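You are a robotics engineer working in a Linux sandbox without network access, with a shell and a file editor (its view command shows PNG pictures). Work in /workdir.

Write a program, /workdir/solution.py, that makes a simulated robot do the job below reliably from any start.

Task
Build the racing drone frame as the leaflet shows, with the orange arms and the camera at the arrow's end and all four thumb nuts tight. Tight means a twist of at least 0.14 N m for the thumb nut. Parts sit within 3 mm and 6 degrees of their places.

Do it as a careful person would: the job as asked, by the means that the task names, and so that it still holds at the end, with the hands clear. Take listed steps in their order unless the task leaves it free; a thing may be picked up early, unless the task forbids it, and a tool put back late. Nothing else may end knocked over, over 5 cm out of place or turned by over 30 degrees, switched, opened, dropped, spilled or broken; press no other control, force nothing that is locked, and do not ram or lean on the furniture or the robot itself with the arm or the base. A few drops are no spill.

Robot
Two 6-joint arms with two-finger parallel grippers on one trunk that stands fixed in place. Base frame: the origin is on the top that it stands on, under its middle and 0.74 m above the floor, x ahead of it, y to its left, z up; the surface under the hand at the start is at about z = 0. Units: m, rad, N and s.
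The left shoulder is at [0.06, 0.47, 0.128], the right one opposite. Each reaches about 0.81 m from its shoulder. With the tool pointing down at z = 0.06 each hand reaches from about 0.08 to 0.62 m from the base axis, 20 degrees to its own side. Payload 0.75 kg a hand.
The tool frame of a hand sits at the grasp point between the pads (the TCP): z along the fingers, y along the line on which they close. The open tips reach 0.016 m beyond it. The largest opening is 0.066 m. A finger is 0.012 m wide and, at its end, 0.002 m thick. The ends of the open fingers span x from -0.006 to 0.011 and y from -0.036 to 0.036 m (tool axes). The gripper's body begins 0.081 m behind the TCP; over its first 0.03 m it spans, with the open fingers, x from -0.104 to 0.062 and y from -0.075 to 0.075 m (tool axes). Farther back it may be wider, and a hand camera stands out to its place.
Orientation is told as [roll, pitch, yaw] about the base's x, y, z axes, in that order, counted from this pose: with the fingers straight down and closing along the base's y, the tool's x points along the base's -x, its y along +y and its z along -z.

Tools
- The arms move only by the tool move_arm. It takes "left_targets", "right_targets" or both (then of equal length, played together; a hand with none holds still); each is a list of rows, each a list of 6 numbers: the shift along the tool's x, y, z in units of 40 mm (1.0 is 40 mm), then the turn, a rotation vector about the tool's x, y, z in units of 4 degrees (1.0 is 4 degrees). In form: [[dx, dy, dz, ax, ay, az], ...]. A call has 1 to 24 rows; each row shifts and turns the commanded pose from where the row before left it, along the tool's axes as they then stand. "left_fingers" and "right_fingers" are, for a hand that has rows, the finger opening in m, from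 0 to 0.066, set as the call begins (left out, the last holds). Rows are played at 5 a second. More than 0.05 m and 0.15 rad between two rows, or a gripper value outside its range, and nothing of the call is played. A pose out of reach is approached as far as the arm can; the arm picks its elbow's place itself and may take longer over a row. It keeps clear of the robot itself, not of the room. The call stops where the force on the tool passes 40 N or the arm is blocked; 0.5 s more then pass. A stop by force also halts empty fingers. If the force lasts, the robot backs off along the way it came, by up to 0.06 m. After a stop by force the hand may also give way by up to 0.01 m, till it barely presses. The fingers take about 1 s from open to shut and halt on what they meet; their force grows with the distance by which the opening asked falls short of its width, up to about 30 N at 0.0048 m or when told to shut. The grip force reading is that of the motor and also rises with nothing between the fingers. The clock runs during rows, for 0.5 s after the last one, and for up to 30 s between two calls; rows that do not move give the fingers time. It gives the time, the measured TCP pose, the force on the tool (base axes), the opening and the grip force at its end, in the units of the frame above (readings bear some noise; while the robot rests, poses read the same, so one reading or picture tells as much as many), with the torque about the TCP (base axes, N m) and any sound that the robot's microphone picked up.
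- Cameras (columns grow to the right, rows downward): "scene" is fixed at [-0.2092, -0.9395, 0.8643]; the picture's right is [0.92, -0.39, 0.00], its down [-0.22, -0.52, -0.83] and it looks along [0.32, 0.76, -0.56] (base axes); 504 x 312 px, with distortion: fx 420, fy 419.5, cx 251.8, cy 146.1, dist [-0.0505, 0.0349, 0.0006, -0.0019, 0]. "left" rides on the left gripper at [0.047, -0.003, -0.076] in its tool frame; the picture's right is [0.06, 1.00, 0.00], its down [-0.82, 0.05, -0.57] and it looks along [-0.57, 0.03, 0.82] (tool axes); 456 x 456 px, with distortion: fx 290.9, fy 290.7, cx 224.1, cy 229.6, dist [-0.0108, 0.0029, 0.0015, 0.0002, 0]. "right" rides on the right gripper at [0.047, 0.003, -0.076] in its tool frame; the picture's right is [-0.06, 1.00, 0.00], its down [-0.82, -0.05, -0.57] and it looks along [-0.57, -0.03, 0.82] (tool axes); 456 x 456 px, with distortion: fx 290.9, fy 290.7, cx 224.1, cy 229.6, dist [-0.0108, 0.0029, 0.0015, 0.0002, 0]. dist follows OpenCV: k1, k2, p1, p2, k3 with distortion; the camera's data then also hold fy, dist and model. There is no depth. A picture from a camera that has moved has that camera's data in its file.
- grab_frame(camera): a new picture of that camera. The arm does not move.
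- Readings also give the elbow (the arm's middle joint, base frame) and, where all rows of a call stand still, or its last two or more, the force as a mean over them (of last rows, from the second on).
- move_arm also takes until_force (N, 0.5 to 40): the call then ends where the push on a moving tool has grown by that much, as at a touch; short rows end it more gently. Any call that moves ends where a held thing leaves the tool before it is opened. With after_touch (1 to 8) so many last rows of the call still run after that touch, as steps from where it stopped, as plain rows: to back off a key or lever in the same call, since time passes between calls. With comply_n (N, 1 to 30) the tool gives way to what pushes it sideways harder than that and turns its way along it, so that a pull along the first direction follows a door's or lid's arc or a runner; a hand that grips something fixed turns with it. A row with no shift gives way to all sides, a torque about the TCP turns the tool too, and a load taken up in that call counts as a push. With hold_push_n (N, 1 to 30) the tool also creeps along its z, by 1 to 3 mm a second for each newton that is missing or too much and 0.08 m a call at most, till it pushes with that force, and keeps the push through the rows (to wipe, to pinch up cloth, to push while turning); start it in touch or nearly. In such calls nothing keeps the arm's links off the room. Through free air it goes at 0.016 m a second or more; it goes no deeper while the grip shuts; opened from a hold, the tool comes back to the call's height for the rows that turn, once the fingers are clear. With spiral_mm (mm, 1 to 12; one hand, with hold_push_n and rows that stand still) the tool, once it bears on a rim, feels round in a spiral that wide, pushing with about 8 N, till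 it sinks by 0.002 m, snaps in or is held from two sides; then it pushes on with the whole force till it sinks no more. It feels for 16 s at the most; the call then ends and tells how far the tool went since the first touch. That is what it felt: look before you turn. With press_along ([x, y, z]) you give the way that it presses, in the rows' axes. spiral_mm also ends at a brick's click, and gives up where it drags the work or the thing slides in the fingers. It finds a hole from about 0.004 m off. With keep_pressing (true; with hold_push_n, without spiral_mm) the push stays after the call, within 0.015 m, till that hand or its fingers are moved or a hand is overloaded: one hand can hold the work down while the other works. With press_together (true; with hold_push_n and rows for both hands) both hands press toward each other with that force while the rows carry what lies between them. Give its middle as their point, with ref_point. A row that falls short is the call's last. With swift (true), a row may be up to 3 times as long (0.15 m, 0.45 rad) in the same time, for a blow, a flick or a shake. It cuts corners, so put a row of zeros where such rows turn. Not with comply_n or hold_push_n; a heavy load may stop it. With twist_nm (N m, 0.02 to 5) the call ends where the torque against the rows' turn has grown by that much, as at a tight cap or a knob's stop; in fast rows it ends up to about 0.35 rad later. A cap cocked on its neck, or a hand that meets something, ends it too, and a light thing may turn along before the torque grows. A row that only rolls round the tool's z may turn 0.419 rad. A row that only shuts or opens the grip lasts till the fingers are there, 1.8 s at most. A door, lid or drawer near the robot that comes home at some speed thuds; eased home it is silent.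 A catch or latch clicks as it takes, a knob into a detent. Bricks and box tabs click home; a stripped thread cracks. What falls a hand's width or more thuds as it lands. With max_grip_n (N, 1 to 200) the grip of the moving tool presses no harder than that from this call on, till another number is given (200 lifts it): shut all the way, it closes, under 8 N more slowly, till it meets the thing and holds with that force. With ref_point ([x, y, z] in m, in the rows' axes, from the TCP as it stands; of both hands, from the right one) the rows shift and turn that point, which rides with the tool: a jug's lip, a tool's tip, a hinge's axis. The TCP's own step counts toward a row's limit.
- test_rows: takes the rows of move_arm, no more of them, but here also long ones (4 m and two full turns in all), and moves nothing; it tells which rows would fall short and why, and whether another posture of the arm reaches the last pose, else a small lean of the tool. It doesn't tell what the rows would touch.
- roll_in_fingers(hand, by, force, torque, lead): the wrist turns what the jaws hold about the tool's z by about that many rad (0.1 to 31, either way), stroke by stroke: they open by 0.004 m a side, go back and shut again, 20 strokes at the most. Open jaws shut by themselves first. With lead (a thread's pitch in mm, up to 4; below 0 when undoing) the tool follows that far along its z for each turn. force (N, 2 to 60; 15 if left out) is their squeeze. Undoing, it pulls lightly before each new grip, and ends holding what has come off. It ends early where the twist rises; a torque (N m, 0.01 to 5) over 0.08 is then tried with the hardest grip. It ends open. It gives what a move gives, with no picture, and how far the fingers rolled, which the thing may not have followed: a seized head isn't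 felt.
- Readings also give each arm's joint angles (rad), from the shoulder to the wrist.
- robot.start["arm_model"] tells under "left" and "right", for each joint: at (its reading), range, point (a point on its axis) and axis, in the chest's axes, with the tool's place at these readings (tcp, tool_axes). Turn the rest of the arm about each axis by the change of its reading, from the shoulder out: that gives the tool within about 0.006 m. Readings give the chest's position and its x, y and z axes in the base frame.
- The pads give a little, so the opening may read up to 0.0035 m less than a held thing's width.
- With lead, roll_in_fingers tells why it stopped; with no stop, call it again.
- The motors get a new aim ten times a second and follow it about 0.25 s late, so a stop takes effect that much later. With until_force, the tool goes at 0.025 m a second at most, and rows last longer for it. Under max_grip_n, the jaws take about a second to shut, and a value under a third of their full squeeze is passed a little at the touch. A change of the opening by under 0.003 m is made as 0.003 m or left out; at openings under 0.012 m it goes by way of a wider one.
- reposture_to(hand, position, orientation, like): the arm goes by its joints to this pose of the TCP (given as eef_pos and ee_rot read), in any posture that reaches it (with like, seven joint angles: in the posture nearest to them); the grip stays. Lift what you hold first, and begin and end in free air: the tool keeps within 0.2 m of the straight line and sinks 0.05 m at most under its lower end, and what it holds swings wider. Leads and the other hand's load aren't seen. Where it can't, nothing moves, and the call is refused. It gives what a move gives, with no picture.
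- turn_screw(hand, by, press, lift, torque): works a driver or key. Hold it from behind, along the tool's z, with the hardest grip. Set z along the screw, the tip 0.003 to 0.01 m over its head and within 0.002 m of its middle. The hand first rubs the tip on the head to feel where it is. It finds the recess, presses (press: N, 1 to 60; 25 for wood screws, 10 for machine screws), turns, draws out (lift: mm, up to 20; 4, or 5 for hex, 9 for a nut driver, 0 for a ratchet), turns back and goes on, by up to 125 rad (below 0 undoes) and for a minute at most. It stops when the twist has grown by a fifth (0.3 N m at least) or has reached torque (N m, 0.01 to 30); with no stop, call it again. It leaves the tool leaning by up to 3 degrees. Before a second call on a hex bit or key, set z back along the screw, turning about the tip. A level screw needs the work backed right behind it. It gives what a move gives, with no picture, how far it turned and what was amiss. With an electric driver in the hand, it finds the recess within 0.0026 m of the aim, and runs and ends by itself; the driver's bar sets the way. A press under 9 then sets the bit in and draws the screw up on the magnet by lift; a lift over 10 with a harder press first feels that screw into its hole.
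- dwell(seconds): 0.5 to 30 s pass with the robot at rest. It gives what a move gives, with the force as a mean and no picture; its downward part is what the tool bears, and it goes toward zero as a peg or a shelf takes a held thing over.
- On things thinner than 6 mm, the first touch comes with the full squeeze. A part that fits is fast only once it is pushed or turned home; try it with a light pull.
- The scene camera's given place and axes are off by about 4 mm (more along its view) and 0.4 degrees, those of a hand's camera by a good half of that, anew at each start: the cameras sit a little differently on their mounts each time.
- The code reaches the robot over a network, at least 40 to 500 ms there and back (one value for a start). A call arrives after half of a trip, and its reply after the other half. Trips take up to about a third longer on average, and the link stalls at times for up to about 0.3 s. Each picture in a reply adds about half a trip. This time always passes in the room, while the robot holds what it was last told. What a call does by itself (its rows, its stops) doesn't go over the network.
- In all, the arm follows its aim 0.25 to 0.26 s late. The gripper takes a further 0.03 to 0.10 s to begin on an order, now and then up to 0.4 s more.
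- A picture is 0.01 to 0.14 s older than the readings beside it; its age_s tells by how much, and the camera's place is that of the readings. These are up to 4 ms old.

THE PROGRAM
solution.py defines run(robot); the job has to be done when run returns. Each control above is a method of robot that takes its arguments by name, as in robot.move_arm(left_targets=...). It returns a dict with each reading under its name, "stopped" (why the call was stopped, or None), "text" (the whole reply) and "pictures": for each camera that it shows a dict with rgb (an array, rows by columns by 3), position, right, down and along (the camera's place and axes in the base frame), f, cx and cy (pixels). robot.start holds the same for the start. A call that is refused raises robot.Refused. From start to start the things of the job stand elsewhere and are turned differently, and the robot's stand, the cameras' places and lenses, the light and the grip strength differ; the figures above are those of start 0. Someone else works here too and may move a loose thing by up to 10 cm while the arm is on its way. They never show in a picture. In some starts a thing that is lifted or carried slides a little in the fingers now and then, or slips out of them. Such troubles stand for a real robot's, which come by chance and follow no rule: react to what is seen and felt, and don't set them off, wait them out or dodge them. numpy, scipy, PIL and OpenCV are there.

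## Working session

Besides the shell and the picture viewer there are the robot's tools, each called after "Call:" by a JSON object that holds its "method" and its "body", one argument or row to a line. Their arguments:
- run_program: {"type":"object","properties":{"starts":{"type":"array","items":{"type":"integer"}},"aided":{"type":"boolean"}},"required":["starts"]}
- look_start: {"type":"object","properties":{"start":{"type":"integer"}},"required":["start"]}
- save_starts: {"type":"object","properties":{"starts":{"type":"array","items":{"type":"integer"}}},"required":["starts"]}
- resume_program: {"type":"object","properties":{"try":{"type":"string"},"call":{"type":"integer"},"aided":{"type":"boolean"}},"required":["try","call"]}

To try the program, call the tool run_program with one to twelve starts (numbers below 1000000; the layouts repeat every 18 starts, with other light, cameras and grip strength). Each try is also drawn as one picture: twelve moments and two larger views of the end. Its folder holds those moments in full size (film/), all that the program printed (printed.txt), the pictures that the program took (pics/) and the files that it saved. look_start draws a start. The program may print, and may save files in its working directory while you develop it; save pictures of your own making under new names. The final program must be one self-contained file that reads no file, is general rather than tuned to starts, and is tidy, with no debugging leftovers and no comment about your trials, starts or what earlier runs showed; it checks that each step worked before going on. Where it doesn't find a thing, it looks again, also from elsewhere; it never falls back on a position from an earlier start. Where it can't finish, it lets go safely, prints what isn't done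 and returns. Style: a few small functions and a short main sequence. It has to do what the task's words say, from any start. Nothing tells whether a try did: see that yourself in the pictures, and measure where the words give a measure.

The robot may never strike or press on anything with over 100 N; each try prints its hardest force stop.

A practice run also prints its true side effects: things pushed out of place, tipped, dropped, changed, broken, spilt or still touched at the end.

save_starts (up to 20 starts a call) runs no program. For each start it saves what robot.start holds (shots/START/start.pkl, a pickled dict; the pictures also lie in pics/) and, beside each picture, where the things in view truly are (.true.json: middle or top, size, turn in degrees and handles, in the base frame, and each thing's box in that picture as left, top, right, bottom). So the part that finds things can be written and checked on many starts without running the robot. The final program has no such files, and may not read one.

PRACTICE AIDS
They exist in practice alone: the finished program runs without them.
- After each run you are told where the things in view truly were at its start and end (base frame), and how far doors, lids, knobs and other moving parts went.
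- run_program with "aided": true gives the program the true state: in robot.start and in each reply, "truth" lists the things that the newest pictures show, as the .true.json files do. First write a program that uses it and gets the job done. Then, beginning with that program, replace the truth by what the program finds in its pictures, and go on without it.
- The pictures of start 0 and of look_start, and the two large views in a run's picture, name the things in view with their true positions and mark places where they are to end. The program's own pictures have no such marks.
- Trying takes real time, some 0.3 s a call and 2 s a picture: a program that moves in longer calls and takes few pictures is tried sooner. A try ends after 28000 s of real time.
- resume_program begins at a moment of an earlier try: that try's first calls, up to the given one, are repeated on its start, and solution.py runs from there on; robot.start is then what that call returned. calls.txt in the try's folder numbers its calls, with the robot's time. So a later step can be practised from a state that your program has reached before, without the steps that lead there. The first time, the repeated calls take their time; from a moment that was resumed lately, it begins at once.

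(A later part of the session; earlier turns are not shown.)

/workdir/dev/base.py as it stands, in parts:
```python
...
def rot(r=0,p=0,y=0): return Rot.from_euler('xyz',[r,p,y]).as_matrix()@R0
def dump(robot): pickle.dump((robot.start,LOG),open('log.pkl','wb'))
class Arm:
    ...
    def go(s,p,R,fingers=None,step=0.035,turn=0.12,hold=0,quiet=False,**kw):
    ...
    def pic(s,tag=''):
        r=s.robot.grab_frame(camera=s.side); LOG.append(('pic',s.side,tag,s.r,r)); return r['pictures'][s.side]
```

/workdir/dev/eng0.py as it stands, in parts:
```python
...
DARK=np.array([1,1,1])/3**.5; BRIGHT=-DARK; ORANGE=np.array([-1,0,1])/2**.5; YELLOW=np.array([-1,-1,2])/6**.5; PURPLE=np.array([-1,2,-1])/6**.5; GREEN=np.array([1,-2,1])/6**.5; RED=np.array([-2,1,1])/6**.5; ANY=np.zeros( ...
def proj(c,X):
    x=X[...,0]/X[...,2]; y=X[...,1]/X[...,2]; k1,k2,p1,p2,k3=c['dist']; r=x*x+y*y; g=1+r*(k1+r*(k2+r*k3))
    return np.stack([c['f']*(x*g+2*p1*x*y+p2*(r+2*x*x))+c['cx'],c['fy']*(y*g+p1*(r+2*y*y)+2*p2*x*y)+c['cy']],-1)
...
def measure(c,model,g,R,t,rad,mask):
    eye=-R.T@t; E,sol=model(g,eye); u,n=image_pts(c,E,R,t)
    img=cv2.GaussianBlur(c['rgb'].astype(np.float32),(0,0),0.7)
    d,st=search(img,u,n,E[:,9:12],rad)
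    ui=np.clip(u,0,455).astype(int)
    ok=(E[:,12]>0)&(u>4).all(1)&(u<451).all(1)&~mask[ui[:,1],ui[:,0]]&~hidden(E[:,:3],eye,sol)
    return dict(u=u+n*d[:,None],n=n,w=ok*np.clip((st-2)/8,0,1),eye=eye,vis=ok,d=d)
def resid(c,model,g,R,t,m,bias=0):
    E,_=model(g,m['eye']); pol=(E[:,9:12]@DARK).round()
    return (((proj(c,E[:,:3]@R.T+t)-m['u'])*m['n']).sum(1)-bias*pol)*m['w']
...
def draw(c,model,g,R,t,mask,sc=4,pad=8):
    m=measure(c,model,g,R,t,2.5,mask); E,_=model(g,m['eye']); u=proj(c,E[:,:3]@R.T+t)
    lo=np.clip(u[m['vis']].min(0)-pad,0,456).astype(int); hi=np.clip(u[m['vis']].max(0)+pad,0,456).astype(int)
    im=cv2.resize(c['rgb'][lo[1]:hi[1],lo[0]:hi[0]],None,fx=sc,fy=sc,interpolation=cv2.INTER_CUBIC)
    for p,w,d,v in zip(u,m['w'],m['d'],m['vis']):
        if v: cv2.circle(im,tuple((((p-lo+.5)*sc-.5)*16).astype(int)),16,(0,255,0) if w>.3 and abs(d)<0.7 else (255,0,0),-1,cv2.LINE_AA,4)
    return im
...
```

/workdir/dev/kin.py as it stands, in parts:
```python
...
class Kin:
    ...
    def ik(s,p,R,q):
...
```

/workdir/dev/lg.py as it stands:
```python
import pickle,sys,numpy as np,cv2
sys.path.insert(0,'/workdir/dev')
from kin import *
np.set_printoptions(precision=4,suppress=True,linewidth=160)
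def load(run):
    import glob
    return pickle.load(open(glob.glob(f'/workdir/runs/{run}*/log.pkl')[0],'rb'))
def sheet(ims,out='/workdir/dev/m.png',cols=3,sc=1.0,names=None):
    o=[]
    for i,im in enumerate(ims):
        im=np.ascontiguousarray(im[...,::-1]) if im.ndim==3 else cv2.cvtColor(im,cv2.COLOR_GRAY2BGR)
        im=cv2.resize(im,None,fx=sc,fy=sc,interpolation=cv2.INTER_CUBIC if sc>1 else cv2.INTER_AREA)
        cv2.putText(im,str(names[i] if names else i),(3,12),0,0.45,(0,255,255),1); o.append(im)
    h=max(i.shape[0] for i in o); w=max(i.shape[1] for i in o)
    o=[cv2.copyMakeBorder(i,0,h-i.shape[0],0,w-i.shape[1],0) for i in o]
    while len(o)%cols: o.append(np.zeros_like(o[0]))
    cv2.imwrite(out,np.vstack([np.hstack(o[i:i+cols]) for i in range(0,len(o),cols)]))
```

View /workdir/dev/m.png

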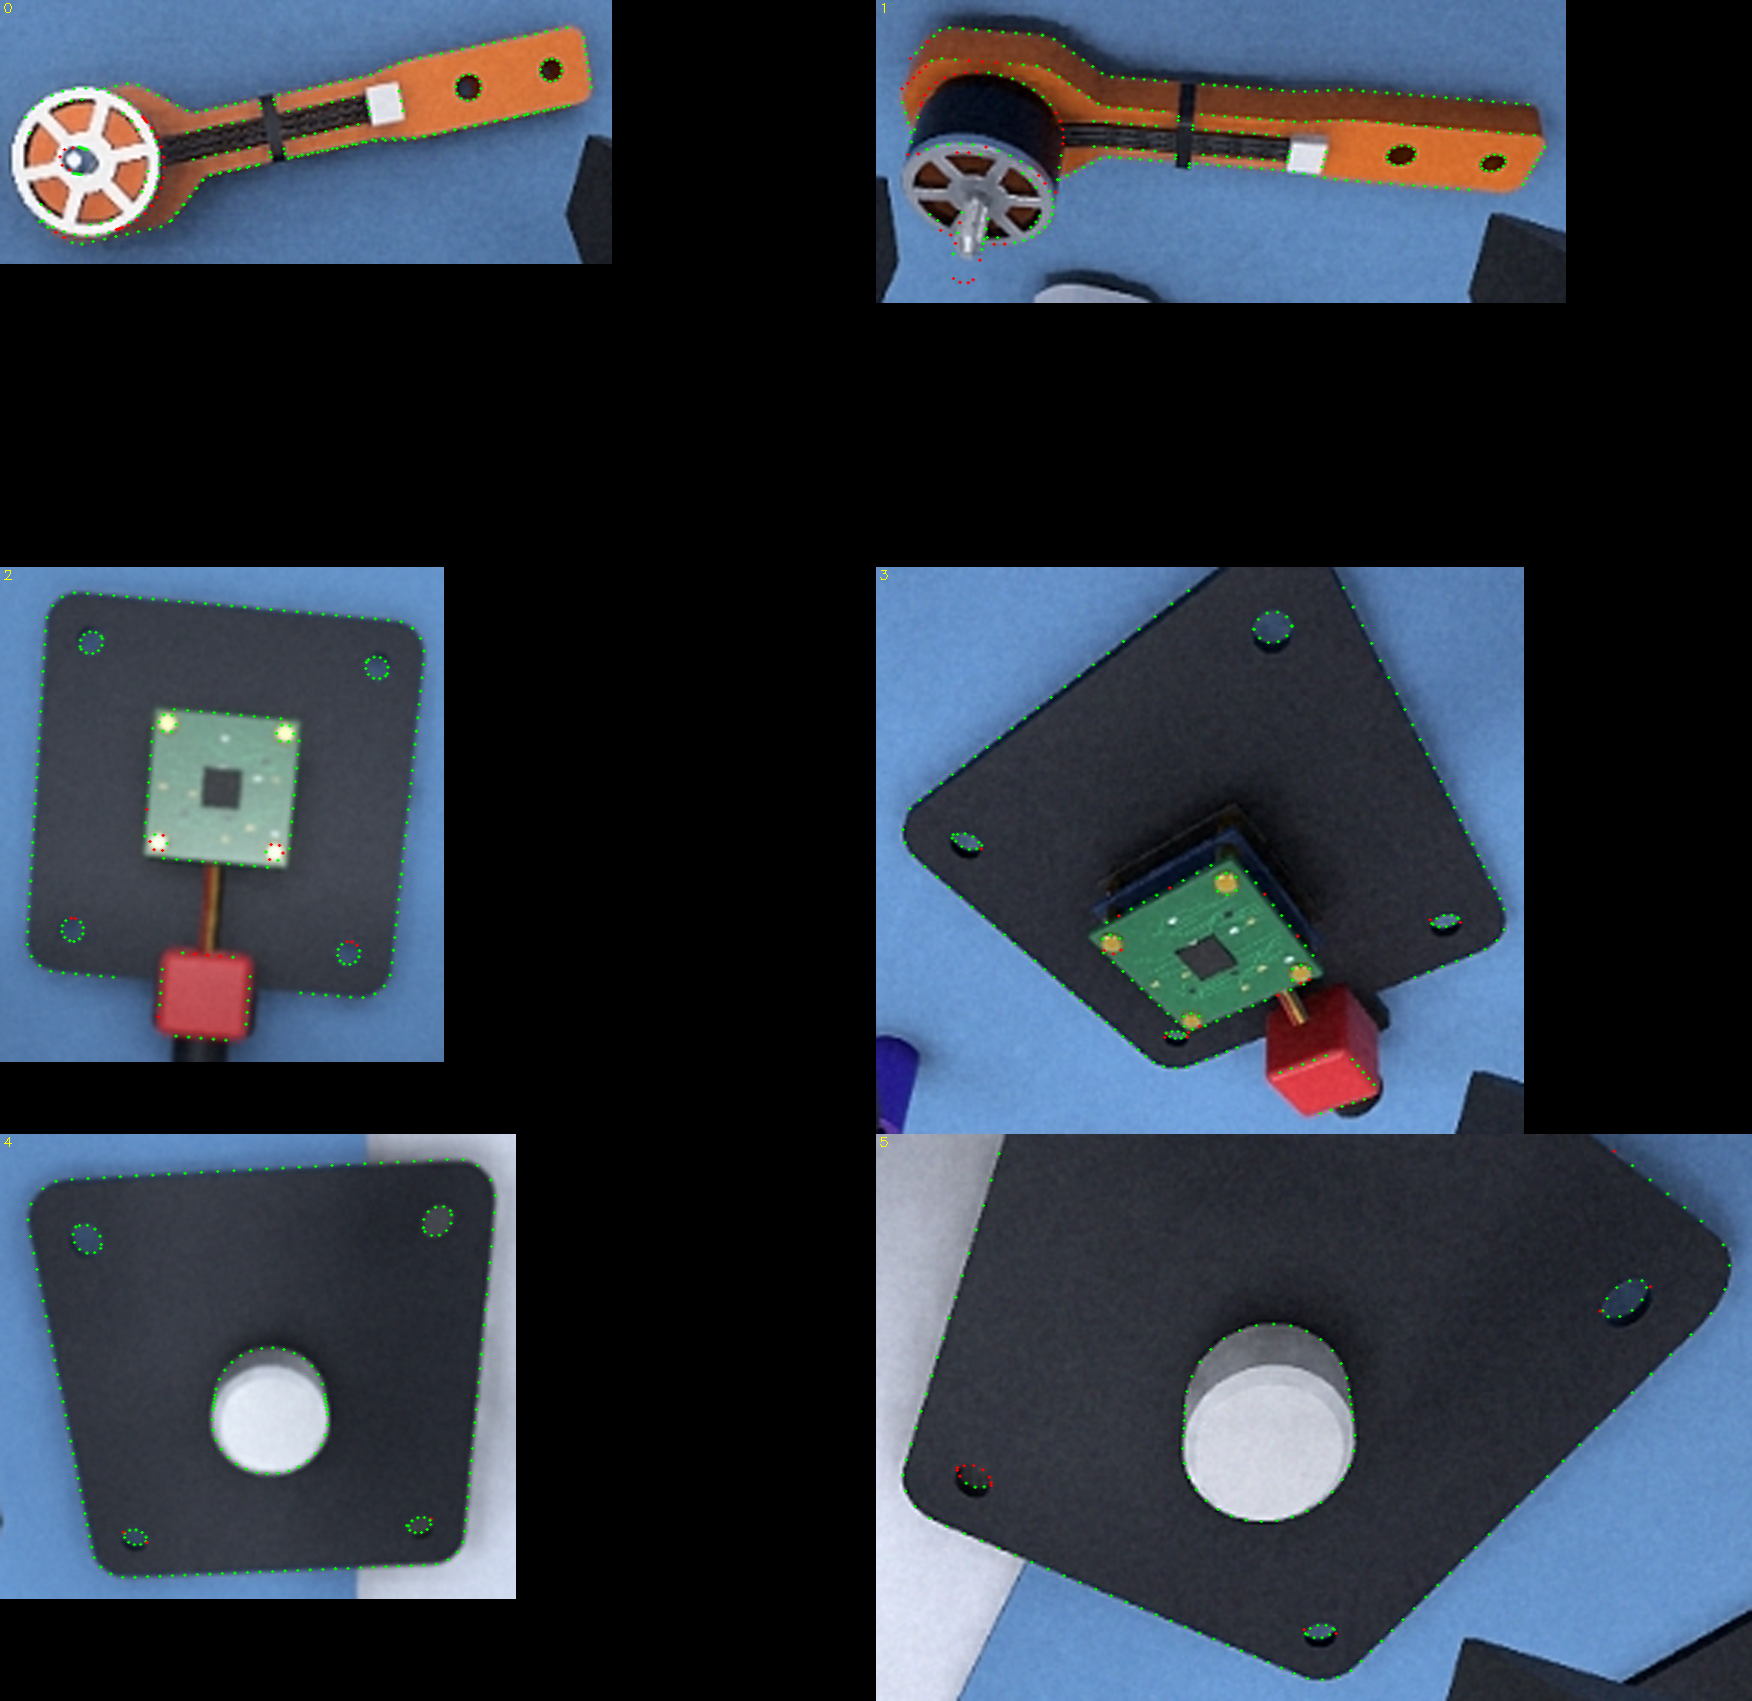

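```bash
cd /workdir; cat > dev/p3.py <<'E'
def side(A,c,tag,views):
    for yaw,pitch,h in views:
        R=Rot.from_euler('z',yaw).as_matrix()@rot(0,pitch,0)
        along=R@np.array([-0.574,0,0.818]); cam=np.array(c)-along*h+R@np.array([-0.817,0,-0.575])*h*0.3
        p=cam-R@np.array([0.047,0,-0.076])
        q,ok=A.k.ik(p,R,A.q)
        if not ok or p[2]<0.025: print('skip',tag,yaw,pitch,h,ok,p); continue
        A.go([*A.cp[:2],max(A.cp[2],0.09)],A.cR,quiet=True); A.go([*p[:2],0.09],R,quiet=True)
        A.go(p,R,hold=1); A.pic(tag)
def run(robot):
    L=Arm(robot,'left'); Rr=Arm(robot,'right')
    L.go([0.25,0.35,0.2],rot())
    side(Rr,[0.227,-0.227,0.007],'nut',[(0,0,0.125),(0,-0.4,0.13),(0.3,-0.65,0.14),(0.3,-0.8,0.16)])
    side(Rr,[0.343,-0.186,0.012],'spacer',[(0.6,0,0.125),(0.6,-0.4,0.13),(0.6,-0.7,0.15)])
    Rr.go([*Rr.cp[:2],0.1],Rr.cR); Rr.go([0.05,-0.12,0.1],rot(0,0,1.57)@np.eye(3)) if 0 else None
    Rr.go([0.40,-0.3,0.06],rot(0,0,1.57))
    L.go([0.40,0.38,0.08],rot(0,0,-1.57))
    for w in (0.066,0.05,0.035,0.028,0.02,0.013,0.0,0.066):
        for A in (L,Rr):
            r=A.go(A.cp,A.cR,fingers=w,hold=4); A.pic('fing')
    L.go([0.25,0.2,0.15],rot()); L.go([0.25,0.10,0.12],rot())
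    Rr.go([0.25,-0.2,0.15],rot(0,0,1.57)); Rr.go([0.25,-0.14,0.15],Rot.from_euler('z',1.57).as_matrix()@rot(0,-1.15,0))
    for y in (0,-0.8,-1.57,1.57):
        L.go(L.cp,rot(0,0,y)); Rr.pic('grip')
    dump(robot)
E
cat dev/kin.py dev/base.py dev/p3.py > solution.py
```

```text
(no output)
```

Call:
{"method": "run_program", "body": {
  "starts": [5],
  "aided": true
}}

```text
start 5: the program ran to its end; ended at 86 s after 77 calls; force stops 0; side effects: none; picture: runs/006_start5/film.png
truly, at the start (base frame, m): bottom plate middle [0.284, 0.022, 0.025], turned 83.0 degrees; motor arm middle [0.225, 0.205, 0.021], turned -102.0 degrees; motor arm middle [0.318, 0.258, 0.021], turned -83.0 degrees; motor arm middle [0.394, 0.159, 0.021], turned 99.0 degrees; camera deck middle [0.228, -0.128, 0.011], turned -116.0 degrees; top plate middle [0.043, -0.235, 0.008], turned 0.0 degrees; spacer middle [0.343, -0.186, 0.012], turned 76.0 degrees; spacer middle [0.137, -0.084, 0.012], turned 161.0 degrees; spacer middle [0.39, -0.127, 0.012], turned -71.0 degrees; spacer middle [0.115, -0.15, 0.012], turned 62.0 degrees; thumb nut middle [0.315, -0.261, 0.007], turned -112.0 degrees; thumb nut middle [0.164, -0.268, 0.007], turned -112.0 degrees; thumb nut middle [0.227, -0.227, 0.007], turned -98.0 degrees; thumb nut middle [0.36, -0.235, 0.007], turned -130.0 degrees; racing frame leaflet middle [0.535, 0.032, 0.133], turned -89.0 degrees; video antenna middle [0.43, -0.435, 0.023], turned -90.0 degrees
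truly, at the end (base frame, m): bottom plate middle [0.284, 0.022, 0.025], turned 83.0 degrees; motor arm middle [0.133, 0.198, 0.021], turned 113.0 degrees; motor arm middle [0.225, 0.205, 0.021], turned -102.0 degrees; motor arm middle [0.318, 0.258, 0.021], turned -83.0 degrees; motor arm middle [0.394, 0.159, 0.021], turned 99.0 degrees; camera deck middle [0.228, -0.128, 0.011], turned -116.0 degrees; top plate middle [0.043, -0.235, 0.008], turned 0.0 degrees; spacer middle [0.343, -0.186, 0.012], turned 76.0 degrees; spacer middle [0.137, -0.084, 0.012], turned 161.0 degrees; spacer middle [0.39, -0.127, 0.012], turned -71.0 degrees; spacer middle [0.115, -0.15, 0.012], turned 62.0 degrees; thumb nut middle [0.164, -0.268, 0.007], turned -112.0 degrees; thumb nut middle [0.36, -0.235, 0.007], turned -130.0 degrees; racing frame leaflet middle [0.535, 0.032, 0.133], turned -89.0 degrees; push-on propeller middle [0.195, -0.435, 0.008], turned -84.0 degrees; propeller duct middle [0.236, -0.55, 0.013], turned -90.0 degrees
.4 6.6] deg [ 0.57 -1.14 -0.21] F [0.7, 1.5, 3.2] 0.066 None
right t 27.3 err mm [-1.7 -2.4 -8.9] deg [-1.24  0.4  -0.26] F [1.8, -0.1, -7.4] 0.066 None
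right t 29.9 err mm [-3.   0.9  2.3] deg [ 0.51 -0.4  -0.57] F [-10.1, -5.3, -1.7] 0.066 None
left t 33.2 err mm [-3.5 -1.5  2. ] deg [-0.92  0.11  0.06] F [-8.2, 2.1, 0.6] 0.066 None
left t 34.8 err mm [-2.7 -1.2  1.6] deg [-0.92  0.11 -0.06] F [-8.8, 0.6, 1.0] 0.066 None
right t 36.5 err mm [-1.   0.9  2.9] deg [ 0.4  -0.4  -0.06] F [-6.1, -3.2, 0.0] 0.066 None
left t 38.4 err mm [-2.  -1.5  1.6] deg [-0.97  0.11 -0.06] F [-6.5, 0.6, 0.7] 0.05 None
right t 40.3 err mm [-0.5  0.8  3.1] deg [ 0.29 -0.4  -0.06] F [-5.9, -2.9, 0.3] 0.05 None
left t 42.2 err mm [-0.5 -1.4  1.5] deg [-0.97 -0.29 -0.05] F [-8.9, 3.7, 1.0] 0.035 None
right t 44.0 err mm [0.  0.8 3.2] deg [ 0.29 -0.4  -0.06] F [-5.8, -2.0, 1.2] 0.035 None
left t 45.9 err mm [-0.1 -1.2  1.6] deg [-0.86 -0.29 -0.06] F [-4.3, 2.0, -1.3] 0.028 None
right t 47.8 err mm [-0.3  0.9  2.8] deg [ 0.52 -0.29 -0.06] F [-1.0, 0.4, 1.9] 0.028 None
left t 50.1 err mm [-0.2 -1.6  1.3] deg [-0.97 -0.23 -0.06] F [-2.7, 0.7, 1.8] 0.02 None
right t 52.0 err mm [-0.2  0.6  2.5] deg [ 0.4  -0.29 -0.06] F [-3.0, -2.0, 0.1] 0.02 None
left t 53.9 err mm [-0.4 -1.9  1. ] deg [-1.09 -0.06  0.06] F [-0.9, 0.1, 1.8] 0.013 None
right t 55.7 err mm [0.  0.4 2.4] deg [ 0.29 -0.23 -0.06] F [-3.5, -2.4, 0.7] 0.013 None
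left t 57.6 err mm [-0.5 -1.6  1. ] deg [-0.92 -0.    0.06] F [-5.5, 2.5, 0.1] 0.0 None
right t 59.5 err mm [0.  0.4 2.4] deg [ 0.29 -0.23  0.06] F [-3.6, -2.6, 0.8] 0.0 None
left t 62.0 err mm [ 0.  -1.7  1. ] deg [-0.92 -0.12  0.06] F [-2.3, -0.2, 0.7] 0.0656 None
right t 65.3 err mm [0.2 0.7 2.6] deg [ 0.29 -0.23  0.06] F [-1.2, -1.4, -1.3] 0.066 None
left t 68.8 err mm [-0.8  2.5 -2.3] deg [ 0.    0.   -0.29] F [-0.7, 3.5, -4.1] 0.0656 None
left t 70.0 err mm [-0.3  4.3  4.2] deg [-0.4  -0.46 -0.29] F [-4.4, 9.3, -1.5] 0.0656 None
right t 71.8 err mm [ 1.4 -1.9 -9.4] deg [-1.26  0.52 -0.18] F [0.9, 0.5, -7.2] 0.066 None
right t 74.5 err mm [0.8 1.2 5.5] deg [ 0.15 -1.35  0.12] F [0.4, 2.2, 6.2] 0.066 None
left t 75.2 err mm [0.  2.  4.2] deg [-0.52 -0.52 -0.  ] F [-4.5, 8.3, -2.1] 0.0656 None
left t 77.3 err mm [-0.5  1.2  4.4] deg [-0.49 -0.48  0.46] F [-4.9, 6.5, -1.4] 0.0656 None
left t 79.4 err mm [-0.4  1.1  4.9] deg [-0.4  -0.4   0.23] F [-4.9, 9.7, -2.5] 0.0656 None
left t 86.1 err mm [0.2 0.1 4.5] deg [-0.52 -0.4  -0.34] F [-2.8, 4.7, -0.6] 0.0656 None
```

```bash
cd /workdir/dev; python3 - <<'E'
from lg import *
s,L=load('006')
g=lambda *t:[e[4]['pictures'][e[1]]['rgb'] for e in L if e[0]=='pic' and e[2] in t]
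sheet([p[70:230,150:310][::-1,::-1] for p in g('nut','spacer')],f'/workdir/dev/m.png',4,2.5)
F=g('fing')
sheet(F[1:14:2][1:]+[p[::-1,::-1] for p in g('grip')[:3]],f'/workdir/dev/m2.png',3,1)
E
```

```text
(no output)
```

View /workdir/dev/m.png

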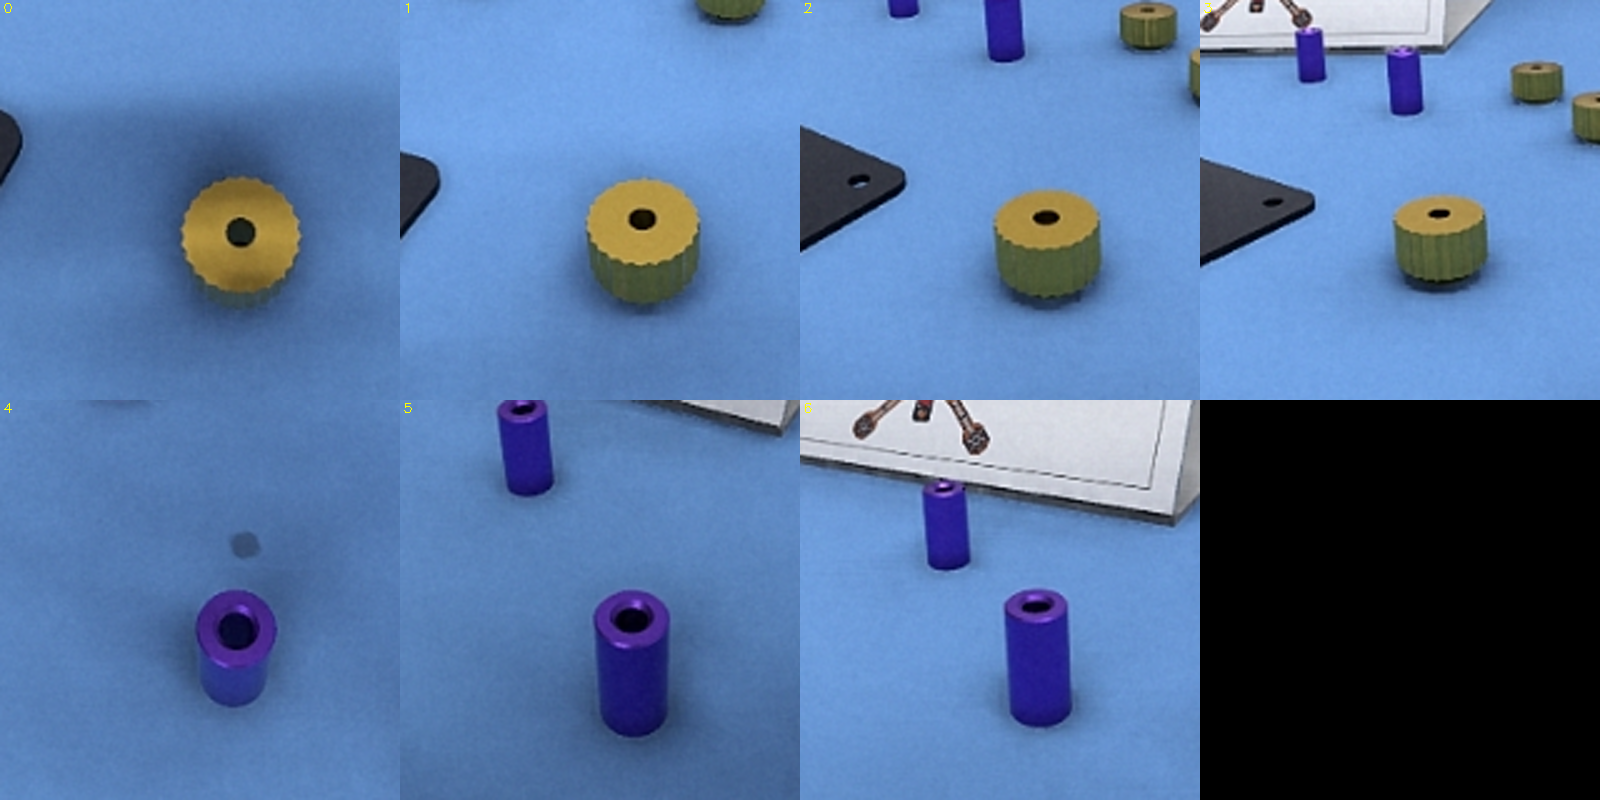

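View /workdir/dev/m2.png

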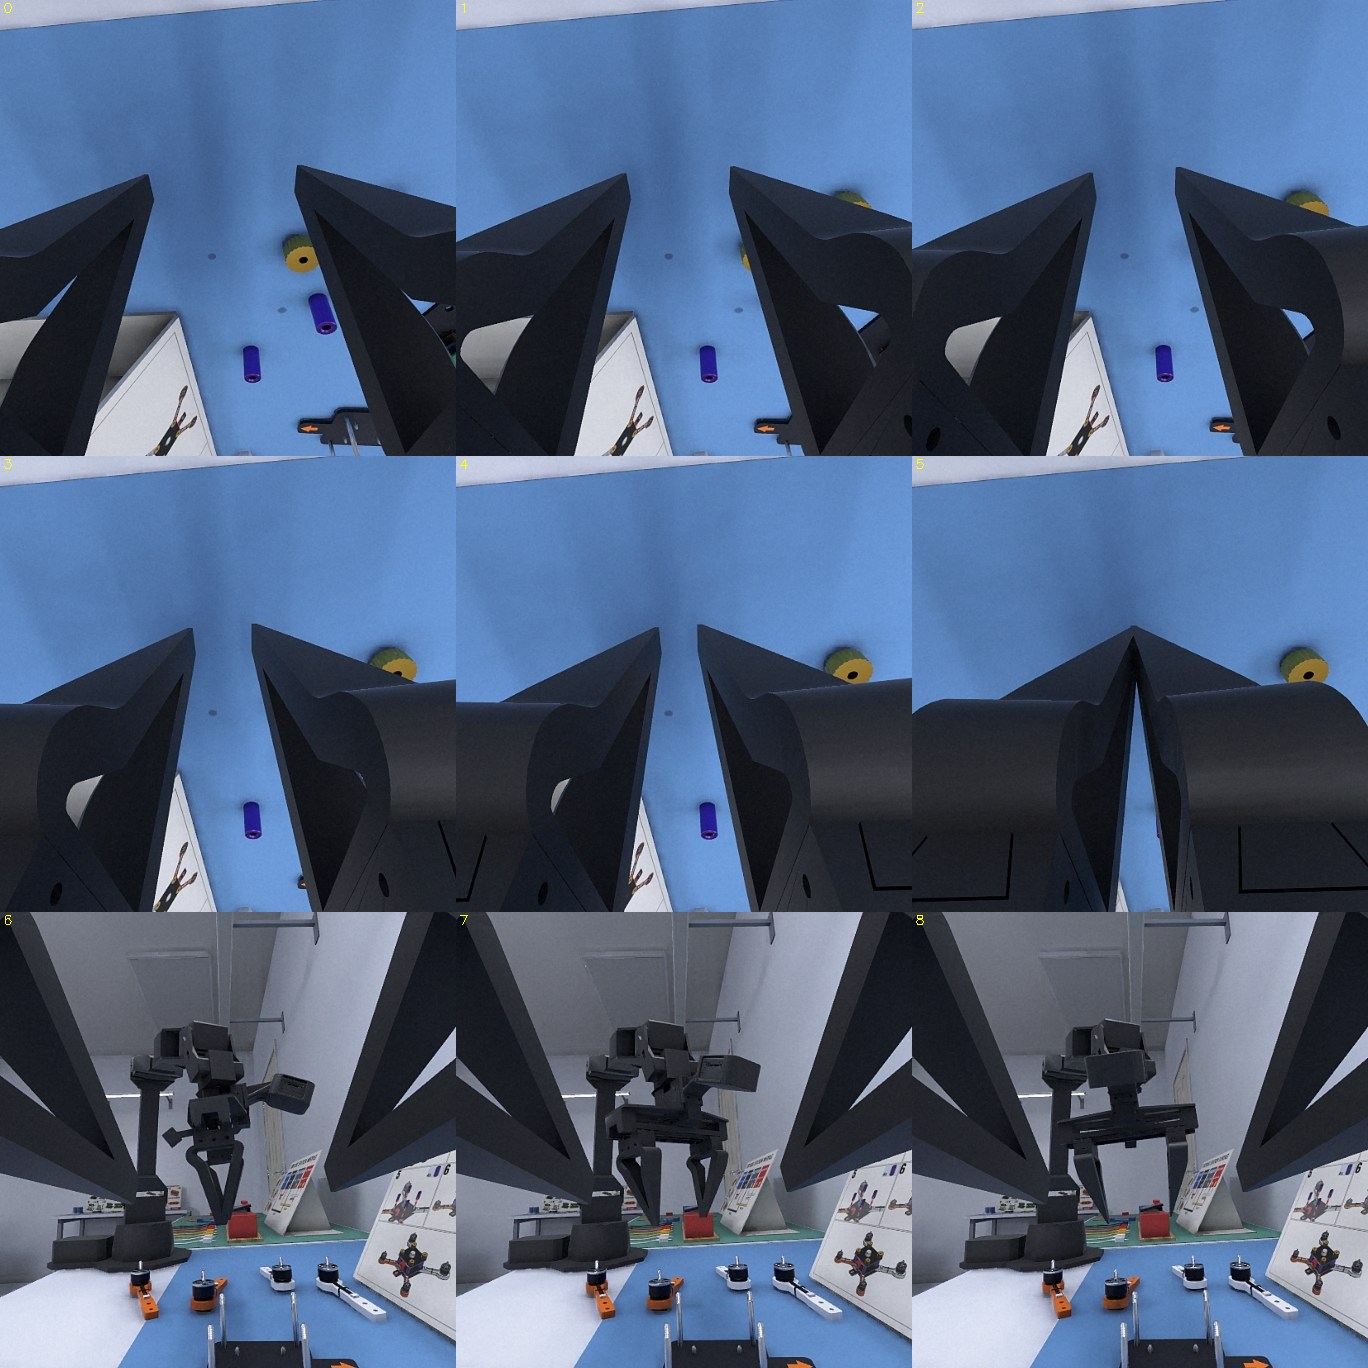

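```bash
cd /workdir/dev; cat > g5.py <<'E'
from eng0 import *
for run in ('004','006'):
  s,L=load(run)
  for side in('left','right'):
    A=[];b=[];rr=[]
    for e in L:
        if e[0]=='pic' and e[1]==side:
            c=e[4]['pictures'][side]; Rc=Rot.from_matrix(np.c_[c['right'],c['down'],c['along']]).as_matrix(); R=rot(*e[3][side+'_ee_rot'])
            A.append(np.c_[R,np.eye(3)]); b.append(c['position']-e[3][side+'_eef_pos']); rr.append(Rot.from_matrix(R.T@Rc).as_quat(canonical=True))
    A=np.vstack(A);b=np.hstack(b); x=np.linalg.lstsq(A,b,rcond=1e-3)[0]; print(run,side,x*1e3,np.std((A@x-b).reshape(-1,3),0)*1e3,Rot.from_quat(rr).mean().as_matrix().T.ravel())
S=[pickle.load(open(f'/workdir/shots/{i}/start.pkl','rb')) for i in range(18)]
NOM={}
for side in('left','right'):
    P=[];Q=[]
    for s in S:
        c=s['pictures'][side]; k=Kin(s,side); P.append(np.r_[k.R.T@(c['position']-s[side+'_eef_pos']),k.R.T@(c['position']-k.tcp)]*1e3); Q.append(k.R.T@np.c_[c['right'],c['down'],c['along']])
    Q=Rot.from_matrix(np.array(Q)); print(side,np.mean(P,0),np.std(P,0),Q.mean().as_matrix().T.ravel(),(Q.mean().inv()*Q).as_rotvec().std(0)); NOM[side]=(Q.mean().as_matrix(),np.mean(P,0)[:3])
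GF=dict(ax=6,ay=2,tz=16,ix=6,iy=0,bx=-6,by=0,cx=-25,cy=3,dx=25,dy=18)
def seg(a,b,n,t0,t1,nrm):
    a=np.array(a,float);b=np.array(b,float); t=np.linspace(t0,t1,n)[:,None]
    return np.c_[a+t*(b-a),np.tile(nrm,(n,1)),np.tile((b-a)/np.linalg.norm(b-a),(n,1)),np.tile(DARK,(n,1)),np.ones(n)]
def fmodel(w):
    def m(g,eye):
        E=np.r_[seg((g['ax'],g['ay'],g['tz']),(g['dx'],g['dy'],-30),16,.05,.9,(1,0,0)),seg((g['ix'],g['iy'],g['tz']),(g['bx'],g['by'],g['tz']),6,.25,.8,(0,-1,0)),seg((g['bx'],g['by'],g['tz']),(g['cx'],g['cy'],-40),20,.05,.9,(0,-1,0))]
        E[:,1]+=w/2; F=E*[1,-1,1,1,-1,1,1,-1,1,1,1,1,1]
        return np.r_[E,F],[]
    return m
if __name__=='__main__':
  s,L=load('006'); ims=[]
  for side in('right','left'):
    Es=[e for e in L if e[0]=='pic' and e[2]=='fing' and e[1]==side][:6]
    for e in Es[::5]:
        c=e[4]['pictures'][side]; R=NOM[side][0].T; t=-R@NOM[side][1]; E,_=fmodel(e[3][side+'_grip_width']*1e3)(GF,None)
        im=c['rgb'].copy()
        for p in proj(c,E[:,:3]@R.T+t): cv2.circle(im,tuple(p.astype(int)),1,(255,255,0),-1)
        ims.append(im[120:])
  sheet(ims,cols=2,sc=1.5)
E
python3 g5.py
```

```text
004 left [ 47.0721  -2.8169 -75.8525  -0.6592   0.6483  -0.1469] [0.21   0.1568 0.1777] [ 0.0598  0.9982  0.0009 -0.8168  0.0494 -0.5747 -0.5738  0.0336  0.8183]
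004 right [ 47.1316   2.8493 -75.8838  -0.3445  -0.0993   0.1584] [0.2068 0.1737 0.2322] [-0.0596  0.9982  0.     -0.8173 -0.0487 -0.5742 -0.5731 -0.0342  0.8187]
006 left [ 22.7221  26.0193 -66.1533 -29.4736  23.3789   9.2166] [0.1242 0.1154 0.1048] [ 0.0601  0.9982  0.0008 -0.8176  0.0497 -0.5737 -0.5727  0.0339  0.8191]
006 right [ 47.1514   3.0115 -76.1453   0.425   -0.4045  -0.2817] [0.3494 0.2512 0.4934] [-0.0612  0.9981 -0.0019 -0.8159 -0.0511 -0.5759 -0.5749 -0.0337  0.8175]
left [ 47.0175  -2.8222 -75.6003  47.0343  -2.8109 -75.6224] [0.7776 0.6992 0.1416 0.7735 0.6796 0.1587] [ 0.0597  0.9982 -0.0001 -0.8167  0.0488 -0.5749 -0.5739  0.0344  0.8182] [0.0011 0.0008 0.0009]
right [ 47.0441   2.7502 -76.0353  47.0328   2.8281 -76.025 ] [0.44   0.4143 0.1714 0.4018 0.421  0.2015] [-0.0599  0.9982 -0.0001 -0.8167 -0.0491 -0.5749 -0.5739 -0.0344  0.8182] [0.001  0.0007 0.0009]
```

View /workdir/dev/m.png

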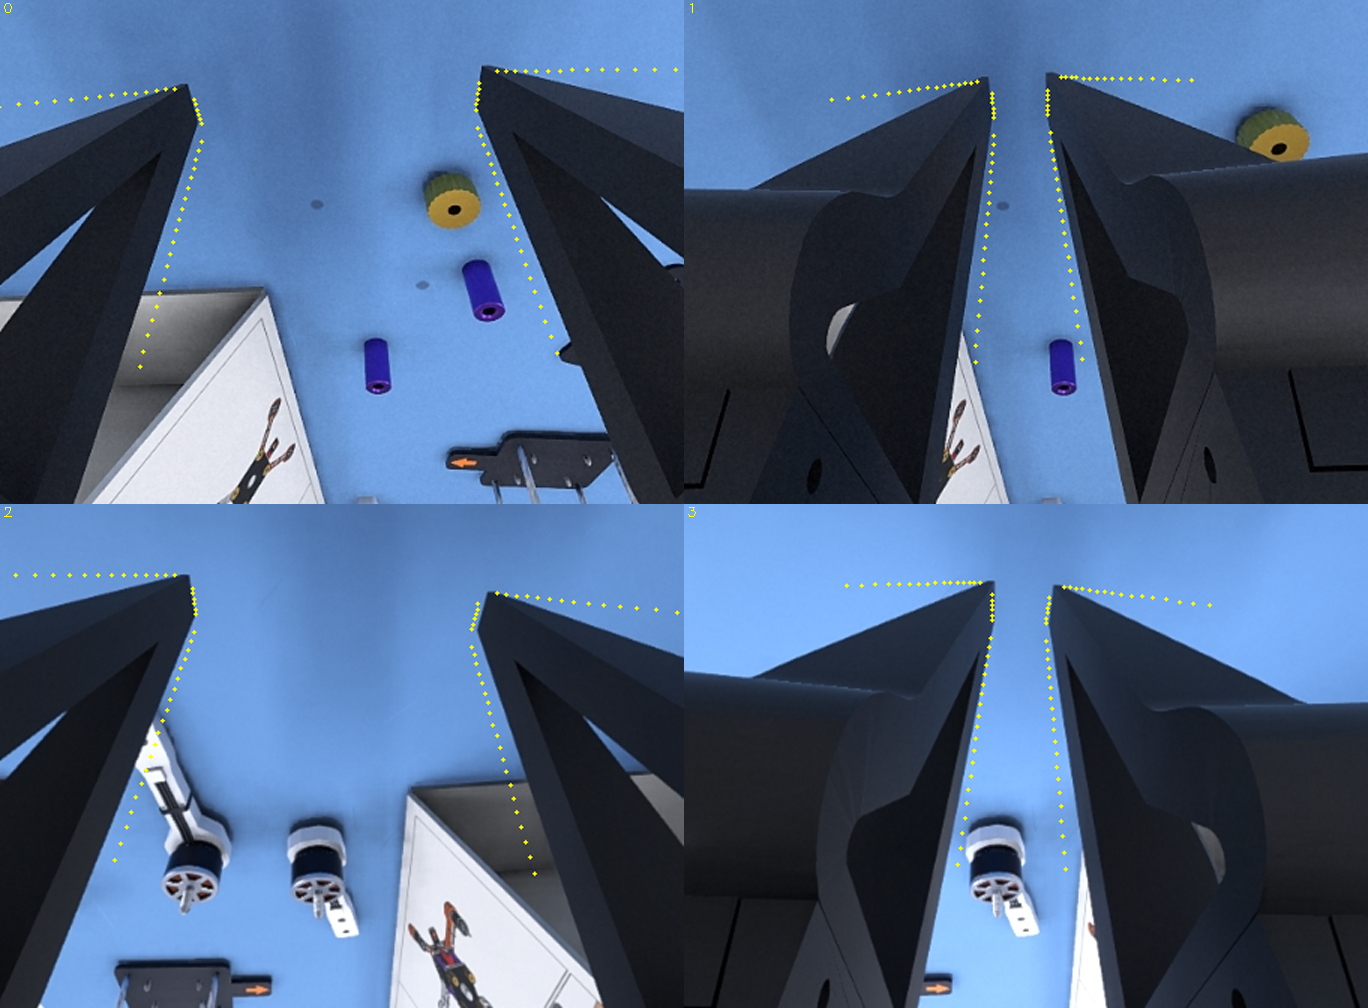

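```bash
cd /workdir/dev; cat > g6.py <<'E'
from g5 import *
nomask=np.zeros((456,456),bool)
def nom(side):
    s=1 if side=='left' else -1
    Rc=Rot.from_matrix(np.array([[0.0598*s,0.9982,0],[-0.8167,0.049*s,-0.5749],[-0.5739,0.0344*s,0.8182]])).as_matrix()
    return Rc,-Rc@np.array([47.05,-2.82*s,-75.9])
s,L=load('006'); groups=[]
for side in('right','left'):
    groups.append((side,[(e[4]['pictures'][side],e[3][side+'_grip_width']*1e3) for e in L if e[0]=='pic' and e[2]=='fing' and e[1]==side][:6]))
    groups+=[(side,[(s_['pictures'][side],s_[side+'_grip_width']*1e3)]) for s_ in S]
g=dict(GF,dx=13.5,dy=17,cy=5.5); free=['ax','ay','bx','by','cy','dx','dy','iy']
X=np.zeros((len(groups),6))
for rad in (14,10,6,4,3,2.5):
    M=[[measure(c,fmodel(w),g,*upd(*nom(side),x),rad,nomask) for c,w in G] for (side,G),x in zip(groups,X)]
    def res(v):
        gg={**g,**dict(zip(free,v))}; X=v[len(free):].reshape(-1,6)
        r=[resid(c,fmodel(w),gg,*upd(*nom(side),x),m) for (side,G),x,mm in zip(groups,X,M) for (c,w),m in zip(G,mm)]
        return np.r_[np.hstack(r),(X/[.4,.4,.4,2,2,2]).ravel()*.4,(v[:len(free)]-[g[k] for k in free])*.05]
    v=np.r_[[g[k] for k in free],X.ravel()]; sp=np.zeros((len(res(v)),len(v)),bool); sp[:,:len(free)]=1; i=0
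    for k,(side,G) in enumerate(groups): sp[i:i+84*len(G),len(free)+6*k:len(free)+6*k+6]=1; i+=84*len(G)
    sp[i:i+X.size,len(free):]=np.eye(X.size)
    o=least_squares(res,v,loss='cauchy',f_scale=rad/5,jac_sparsity=sp,max_nfev=25); v=o.x
    g.update(zip(free,v)); X=v[len(free):].reshape(-1,6); print(rad,np.median(np.abs(o.fun)).round(3),{k:round(float(g[k]),2) for k in free})
print(X.round(1)[::3]); print(X.mean(0),X.std(0))
ims=[]
for k in (0,3,19,25):
    side,G=groups[k]; c,w=G[-1]; ims.append(draw(c,fmodel(w),g,*upd(*nom(side),X[k]),nomask,2))
sheet(ims,cols=2)
E
time python3 g6.py | tail -22
```

```text
left [ 47.0175  -2.8222 -75.6003  47.0343  -2.8109 -75.6224] [0.7776 0.6992 0.1416 0.7735 0.6796 0.1587] [ 0.0597  0.9982 -0.0001 -0.8167  0.0488 -0.5749 -0.5739  0.0344  0.8182] [0.0011 0.0008 0.0009]
right [ 47.0441   2.7502 -76.0353  47.0328   2.8281 -76.025 ] [0.44   0.4143 0.1714 0.4018 0.421  0.2015] [-0.0599  0.9982 -0.0001 -0.8167 -0.0491 -0.5749 -0.5739 -0.0344  0.8182] [0.001  0.0007 0.0009]
14 0.895 {'ax': 7.35, 'ay': 2.06, 'bx': -3.7, 'by': 0.45, 'cy': 6.44, 'dx': 16.22, 'dy': 18.9, 'iy': -0.3}
10 0.51 {'ax': 7.36, 'ay': 1.79, 'bx': -2.81, 'by': -0.01, 'cy': 6.52, 'dx': 17.11, 'dy': 19.1, 'iy': -0.2}
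6 0.362 {'ax': 7.3, 'ay': 1.87, 'bx': -2.5, 'by': -0.09, 'cy': 6.46, 'dx': 17.14, 'dy': 19.22, 'iy': -0.01}
4 0.275 {'ax': 7.26, 'ay': 1.95, 'bx': -2.27, 'by': -0.17, 'cy': 6.42, 'dx': 17.15, 'dy': 19.3, 'iy': 0.08}
3 0.218 {'ax': 7.25, 'ay': 2.0, 'bx': -2.23, 'by': -0.22, 'cy': 6.43, 'dx': 17.12, 'dy': 19.4, 'iy': 0.11}
2.5 0.179 {'ax': 7.21, 'ay': 2.1, 'bx': -2.23, 'by': -0.21, 'cy': 6.44, 'dx': 17.1, 'dy': 19.5, 'iy': 0.09}
[[ 0.1 -0.2 -0.5  0.1 -0.5 -0.1]
 [-0.  -0.3 -0.2  0.4  0.8 -1.3]
 [ 0.1 -0.1 -0.3  0.3 -0.5 -0.5]
 [-0.1 -0.  -0.1  1.9  0.7  0.9]
 [ 0.3  0.1 -0.5 -2.4 -0.5  1. ]
 [ 0.2  0.   0.3  0.7 -2.1  0. ]
 [ 0.1 -0.3  0.   0.2 -0.3 -1.8]
 [ 0.3  0.2 -0.3  0.6  0.6 -0.3]
 [ 0.2  0.   0.1  0.3 -0.2  0.2]
 [ 0.2 -0.  -0.2  1.3 -0.9 -0.8]
 [ 0.3 -0.1 -0.4  1.3 -0.6  0.7]
 [ 0.  -0.1  0.3  1.4  0.1 -0.3]
 [-0.1  0.1  0.4 -0.3 -0.2  1.6]]
[ 0.0176 -0.0883 -0.0776  0.394   0.1481 -0.0359] [0.2038 0.1865 0.3331 0.9676 0.9917 0.909 ]
real	0m34.850s
user	0m34.726s
sys	0m0.308s
```

View /workdir/dev/m.png

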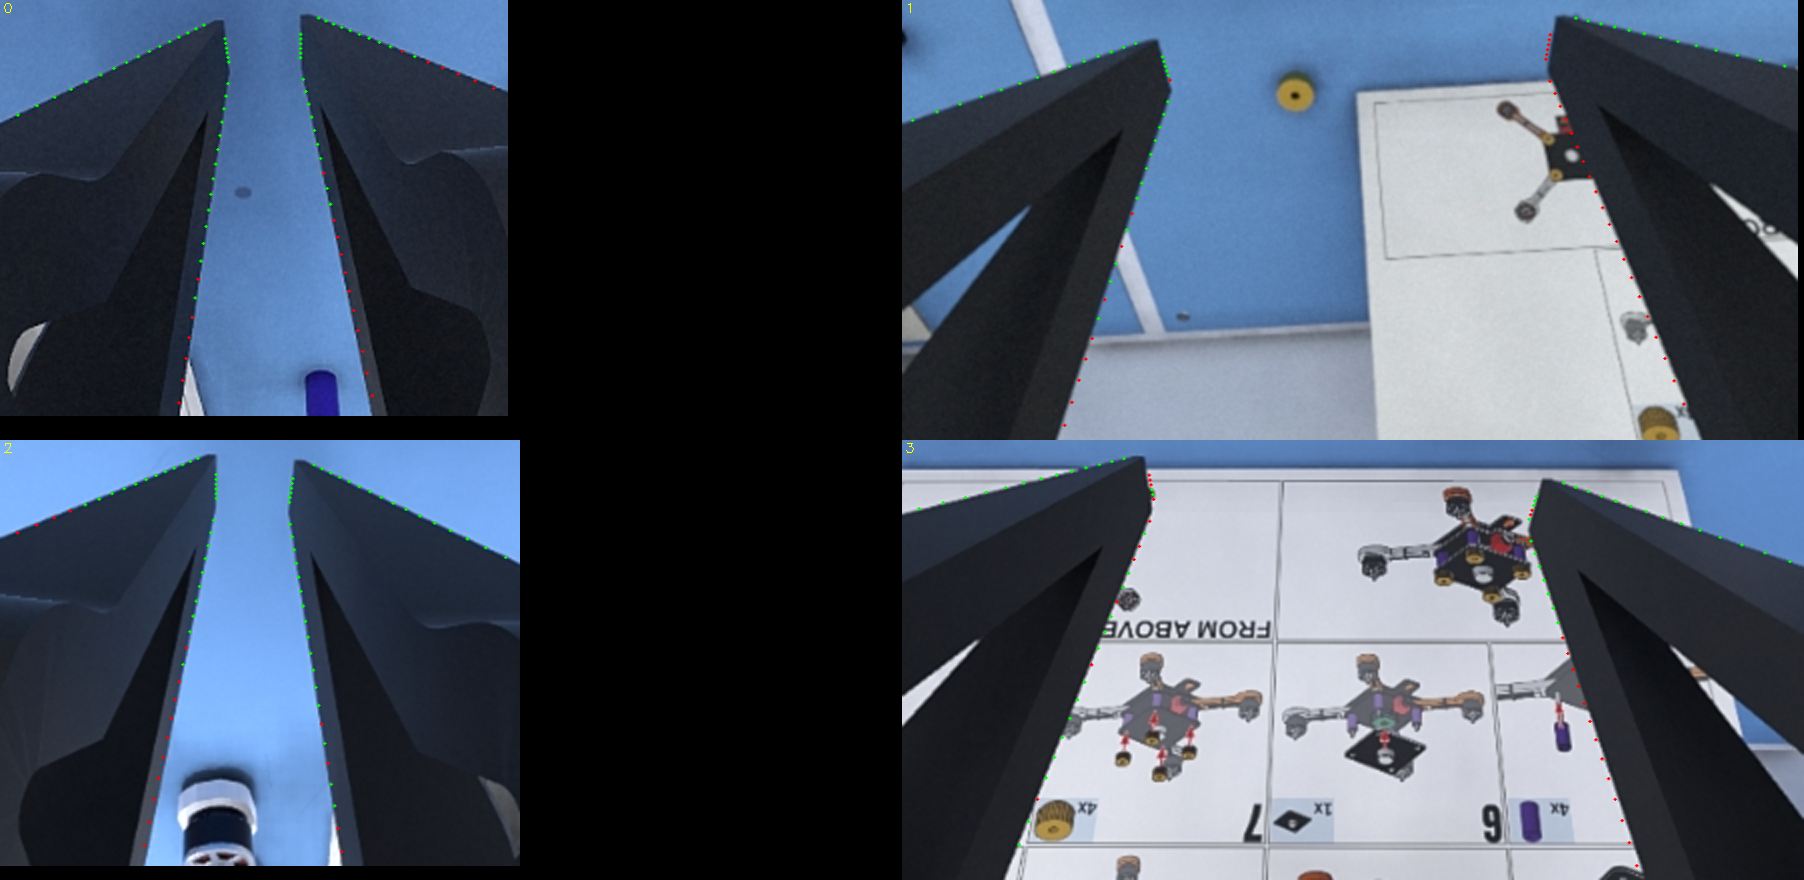

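```bash
cd /workdir/dev; sed -i "s/^g=dict(GF,dx=13.5.*/g=dict(GF,dx=17,dy=19.5,cy=6.4,ax=7.2,bx=-2.2,ix=7); free=['ax','ay','bx','by','cy','dx','dy','iy','tz','cx']/; s/for rad in (14,10,6,4,3,2.5)/for rad in (8,6,4,3,2.5,2.5,2.5)/; s/max_nfev=25/max_nfev=40,x_scale='jac',tr_options=dict(atol=1e-10,btol=1e-10)/; s/\[g\[k\] for k in free\])\*.05/[g[k] for k in free])*.01/" g6.py; time python3 g6.py | tail -21
```

```text
8 0.143 {'ax': 7.42, 'ay': 2.18, 'bx': -2.34, 'by': -0.07, 'cy': 5.54, 'dx': 16.69, 'dy': 21.82, 'iy': -0.03, 'tz': 16.17, 'cx': -22.62}
6 0.141 {'ax': 7.5, 'ay': 1.97, 'bx': -2.28, 'by': -0.08, 'cy': 5.53, 'dx': 16.76, 'dy': 21.73, 'iy': -0.01, 'tz': 16.12, 'cx': -22.55}
4 0.136 {'ax': 7.56, 'ay': 1.89, 'bx': -2.25, 'by': -0.1, 'cy': 5.57, 'dx': 16.73, 'dy': 21.91, 'iy': -0.04, 'tz': 15.99, 'cx': -22.59}
3 0.123 {'ax': 7.59, 'ay': 1.88, 'bx': -2.24, 'by': -0.11, 'cy': 5.59, 'dx': 16.71, 'dy': 22.02, 'iy': -0.05, 'tz': 15.91, 'cx': -22.62}
2.5 0.121 {'ax': 7.58, 'ay': 1.96, 'bx': -2.22, 'by': -0.12, 'cy': 5.6, 'dx': 16.73, 'dy': 21.96, 'iy': -0.05, 'tz': 15.88, 'cx': -22.63}
2.5 0.122 {'ax': 7.57, 'ay': 1.99, 'bx': -2.22, 'by': -0.12, 'cy': 5.6, 'dx': 16.72, 'dy': 21.97, 'iy': -0.06, 'tz': 15.87, 'cx': -22.63}
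2.5 0.122 {'ax': 7.57, 'ay': 2.01, 'bx': -2.22, 'by': -0.12, 'cy': 5.6, 'dx': 16.72, 'dy': 21.99, 'iy': -0.06, 'tz': 15.86, 'cx': -22.63}
[[-0.   0.5 -0.5 -0.1 -0.5 -0.5]
 [-0.2 -0.2 -0.2  0.4  0.9 -2.1]
 [ 0.   0.5 -0.4 -0.  -0.5 -0.5]
 [-0.1 -0.   0.3  1.1  1.   2.8]
 [-0.2 -0.3 -0.3 -3.9  0.3  4.6]
 [-0.   0.2 -0.2  1.1 -2.7 -2. ]
 [ 0.1 -0.  -0.2  0.2 -0.6 -2.9]
 [ 0.8 14.7  0.1  1.8 -0.  -4.1]
 [12.3 10.8 10.   0.4  3.   2.4]
 [ 0.6  0.1 -0.1  2.4  0.3 -6. ]
 [ 0.4 -0.2 -0.   0.8 -0.5  1.8]
 [ 0.5  0.2  0.6  1.1  0.2 -0.2]
 [ 0.1  0.1  0.1 -1.4 -0.8  4.1]]
[ 0.8245  2.439   0.7941  0.4718  0.2951 -0.691 ] [4.2176 5.2376 3.1439 1.5656 1.3427 2.9909]
real	0m54.723s
user	0m54.736s
sys	0m0.152s
```

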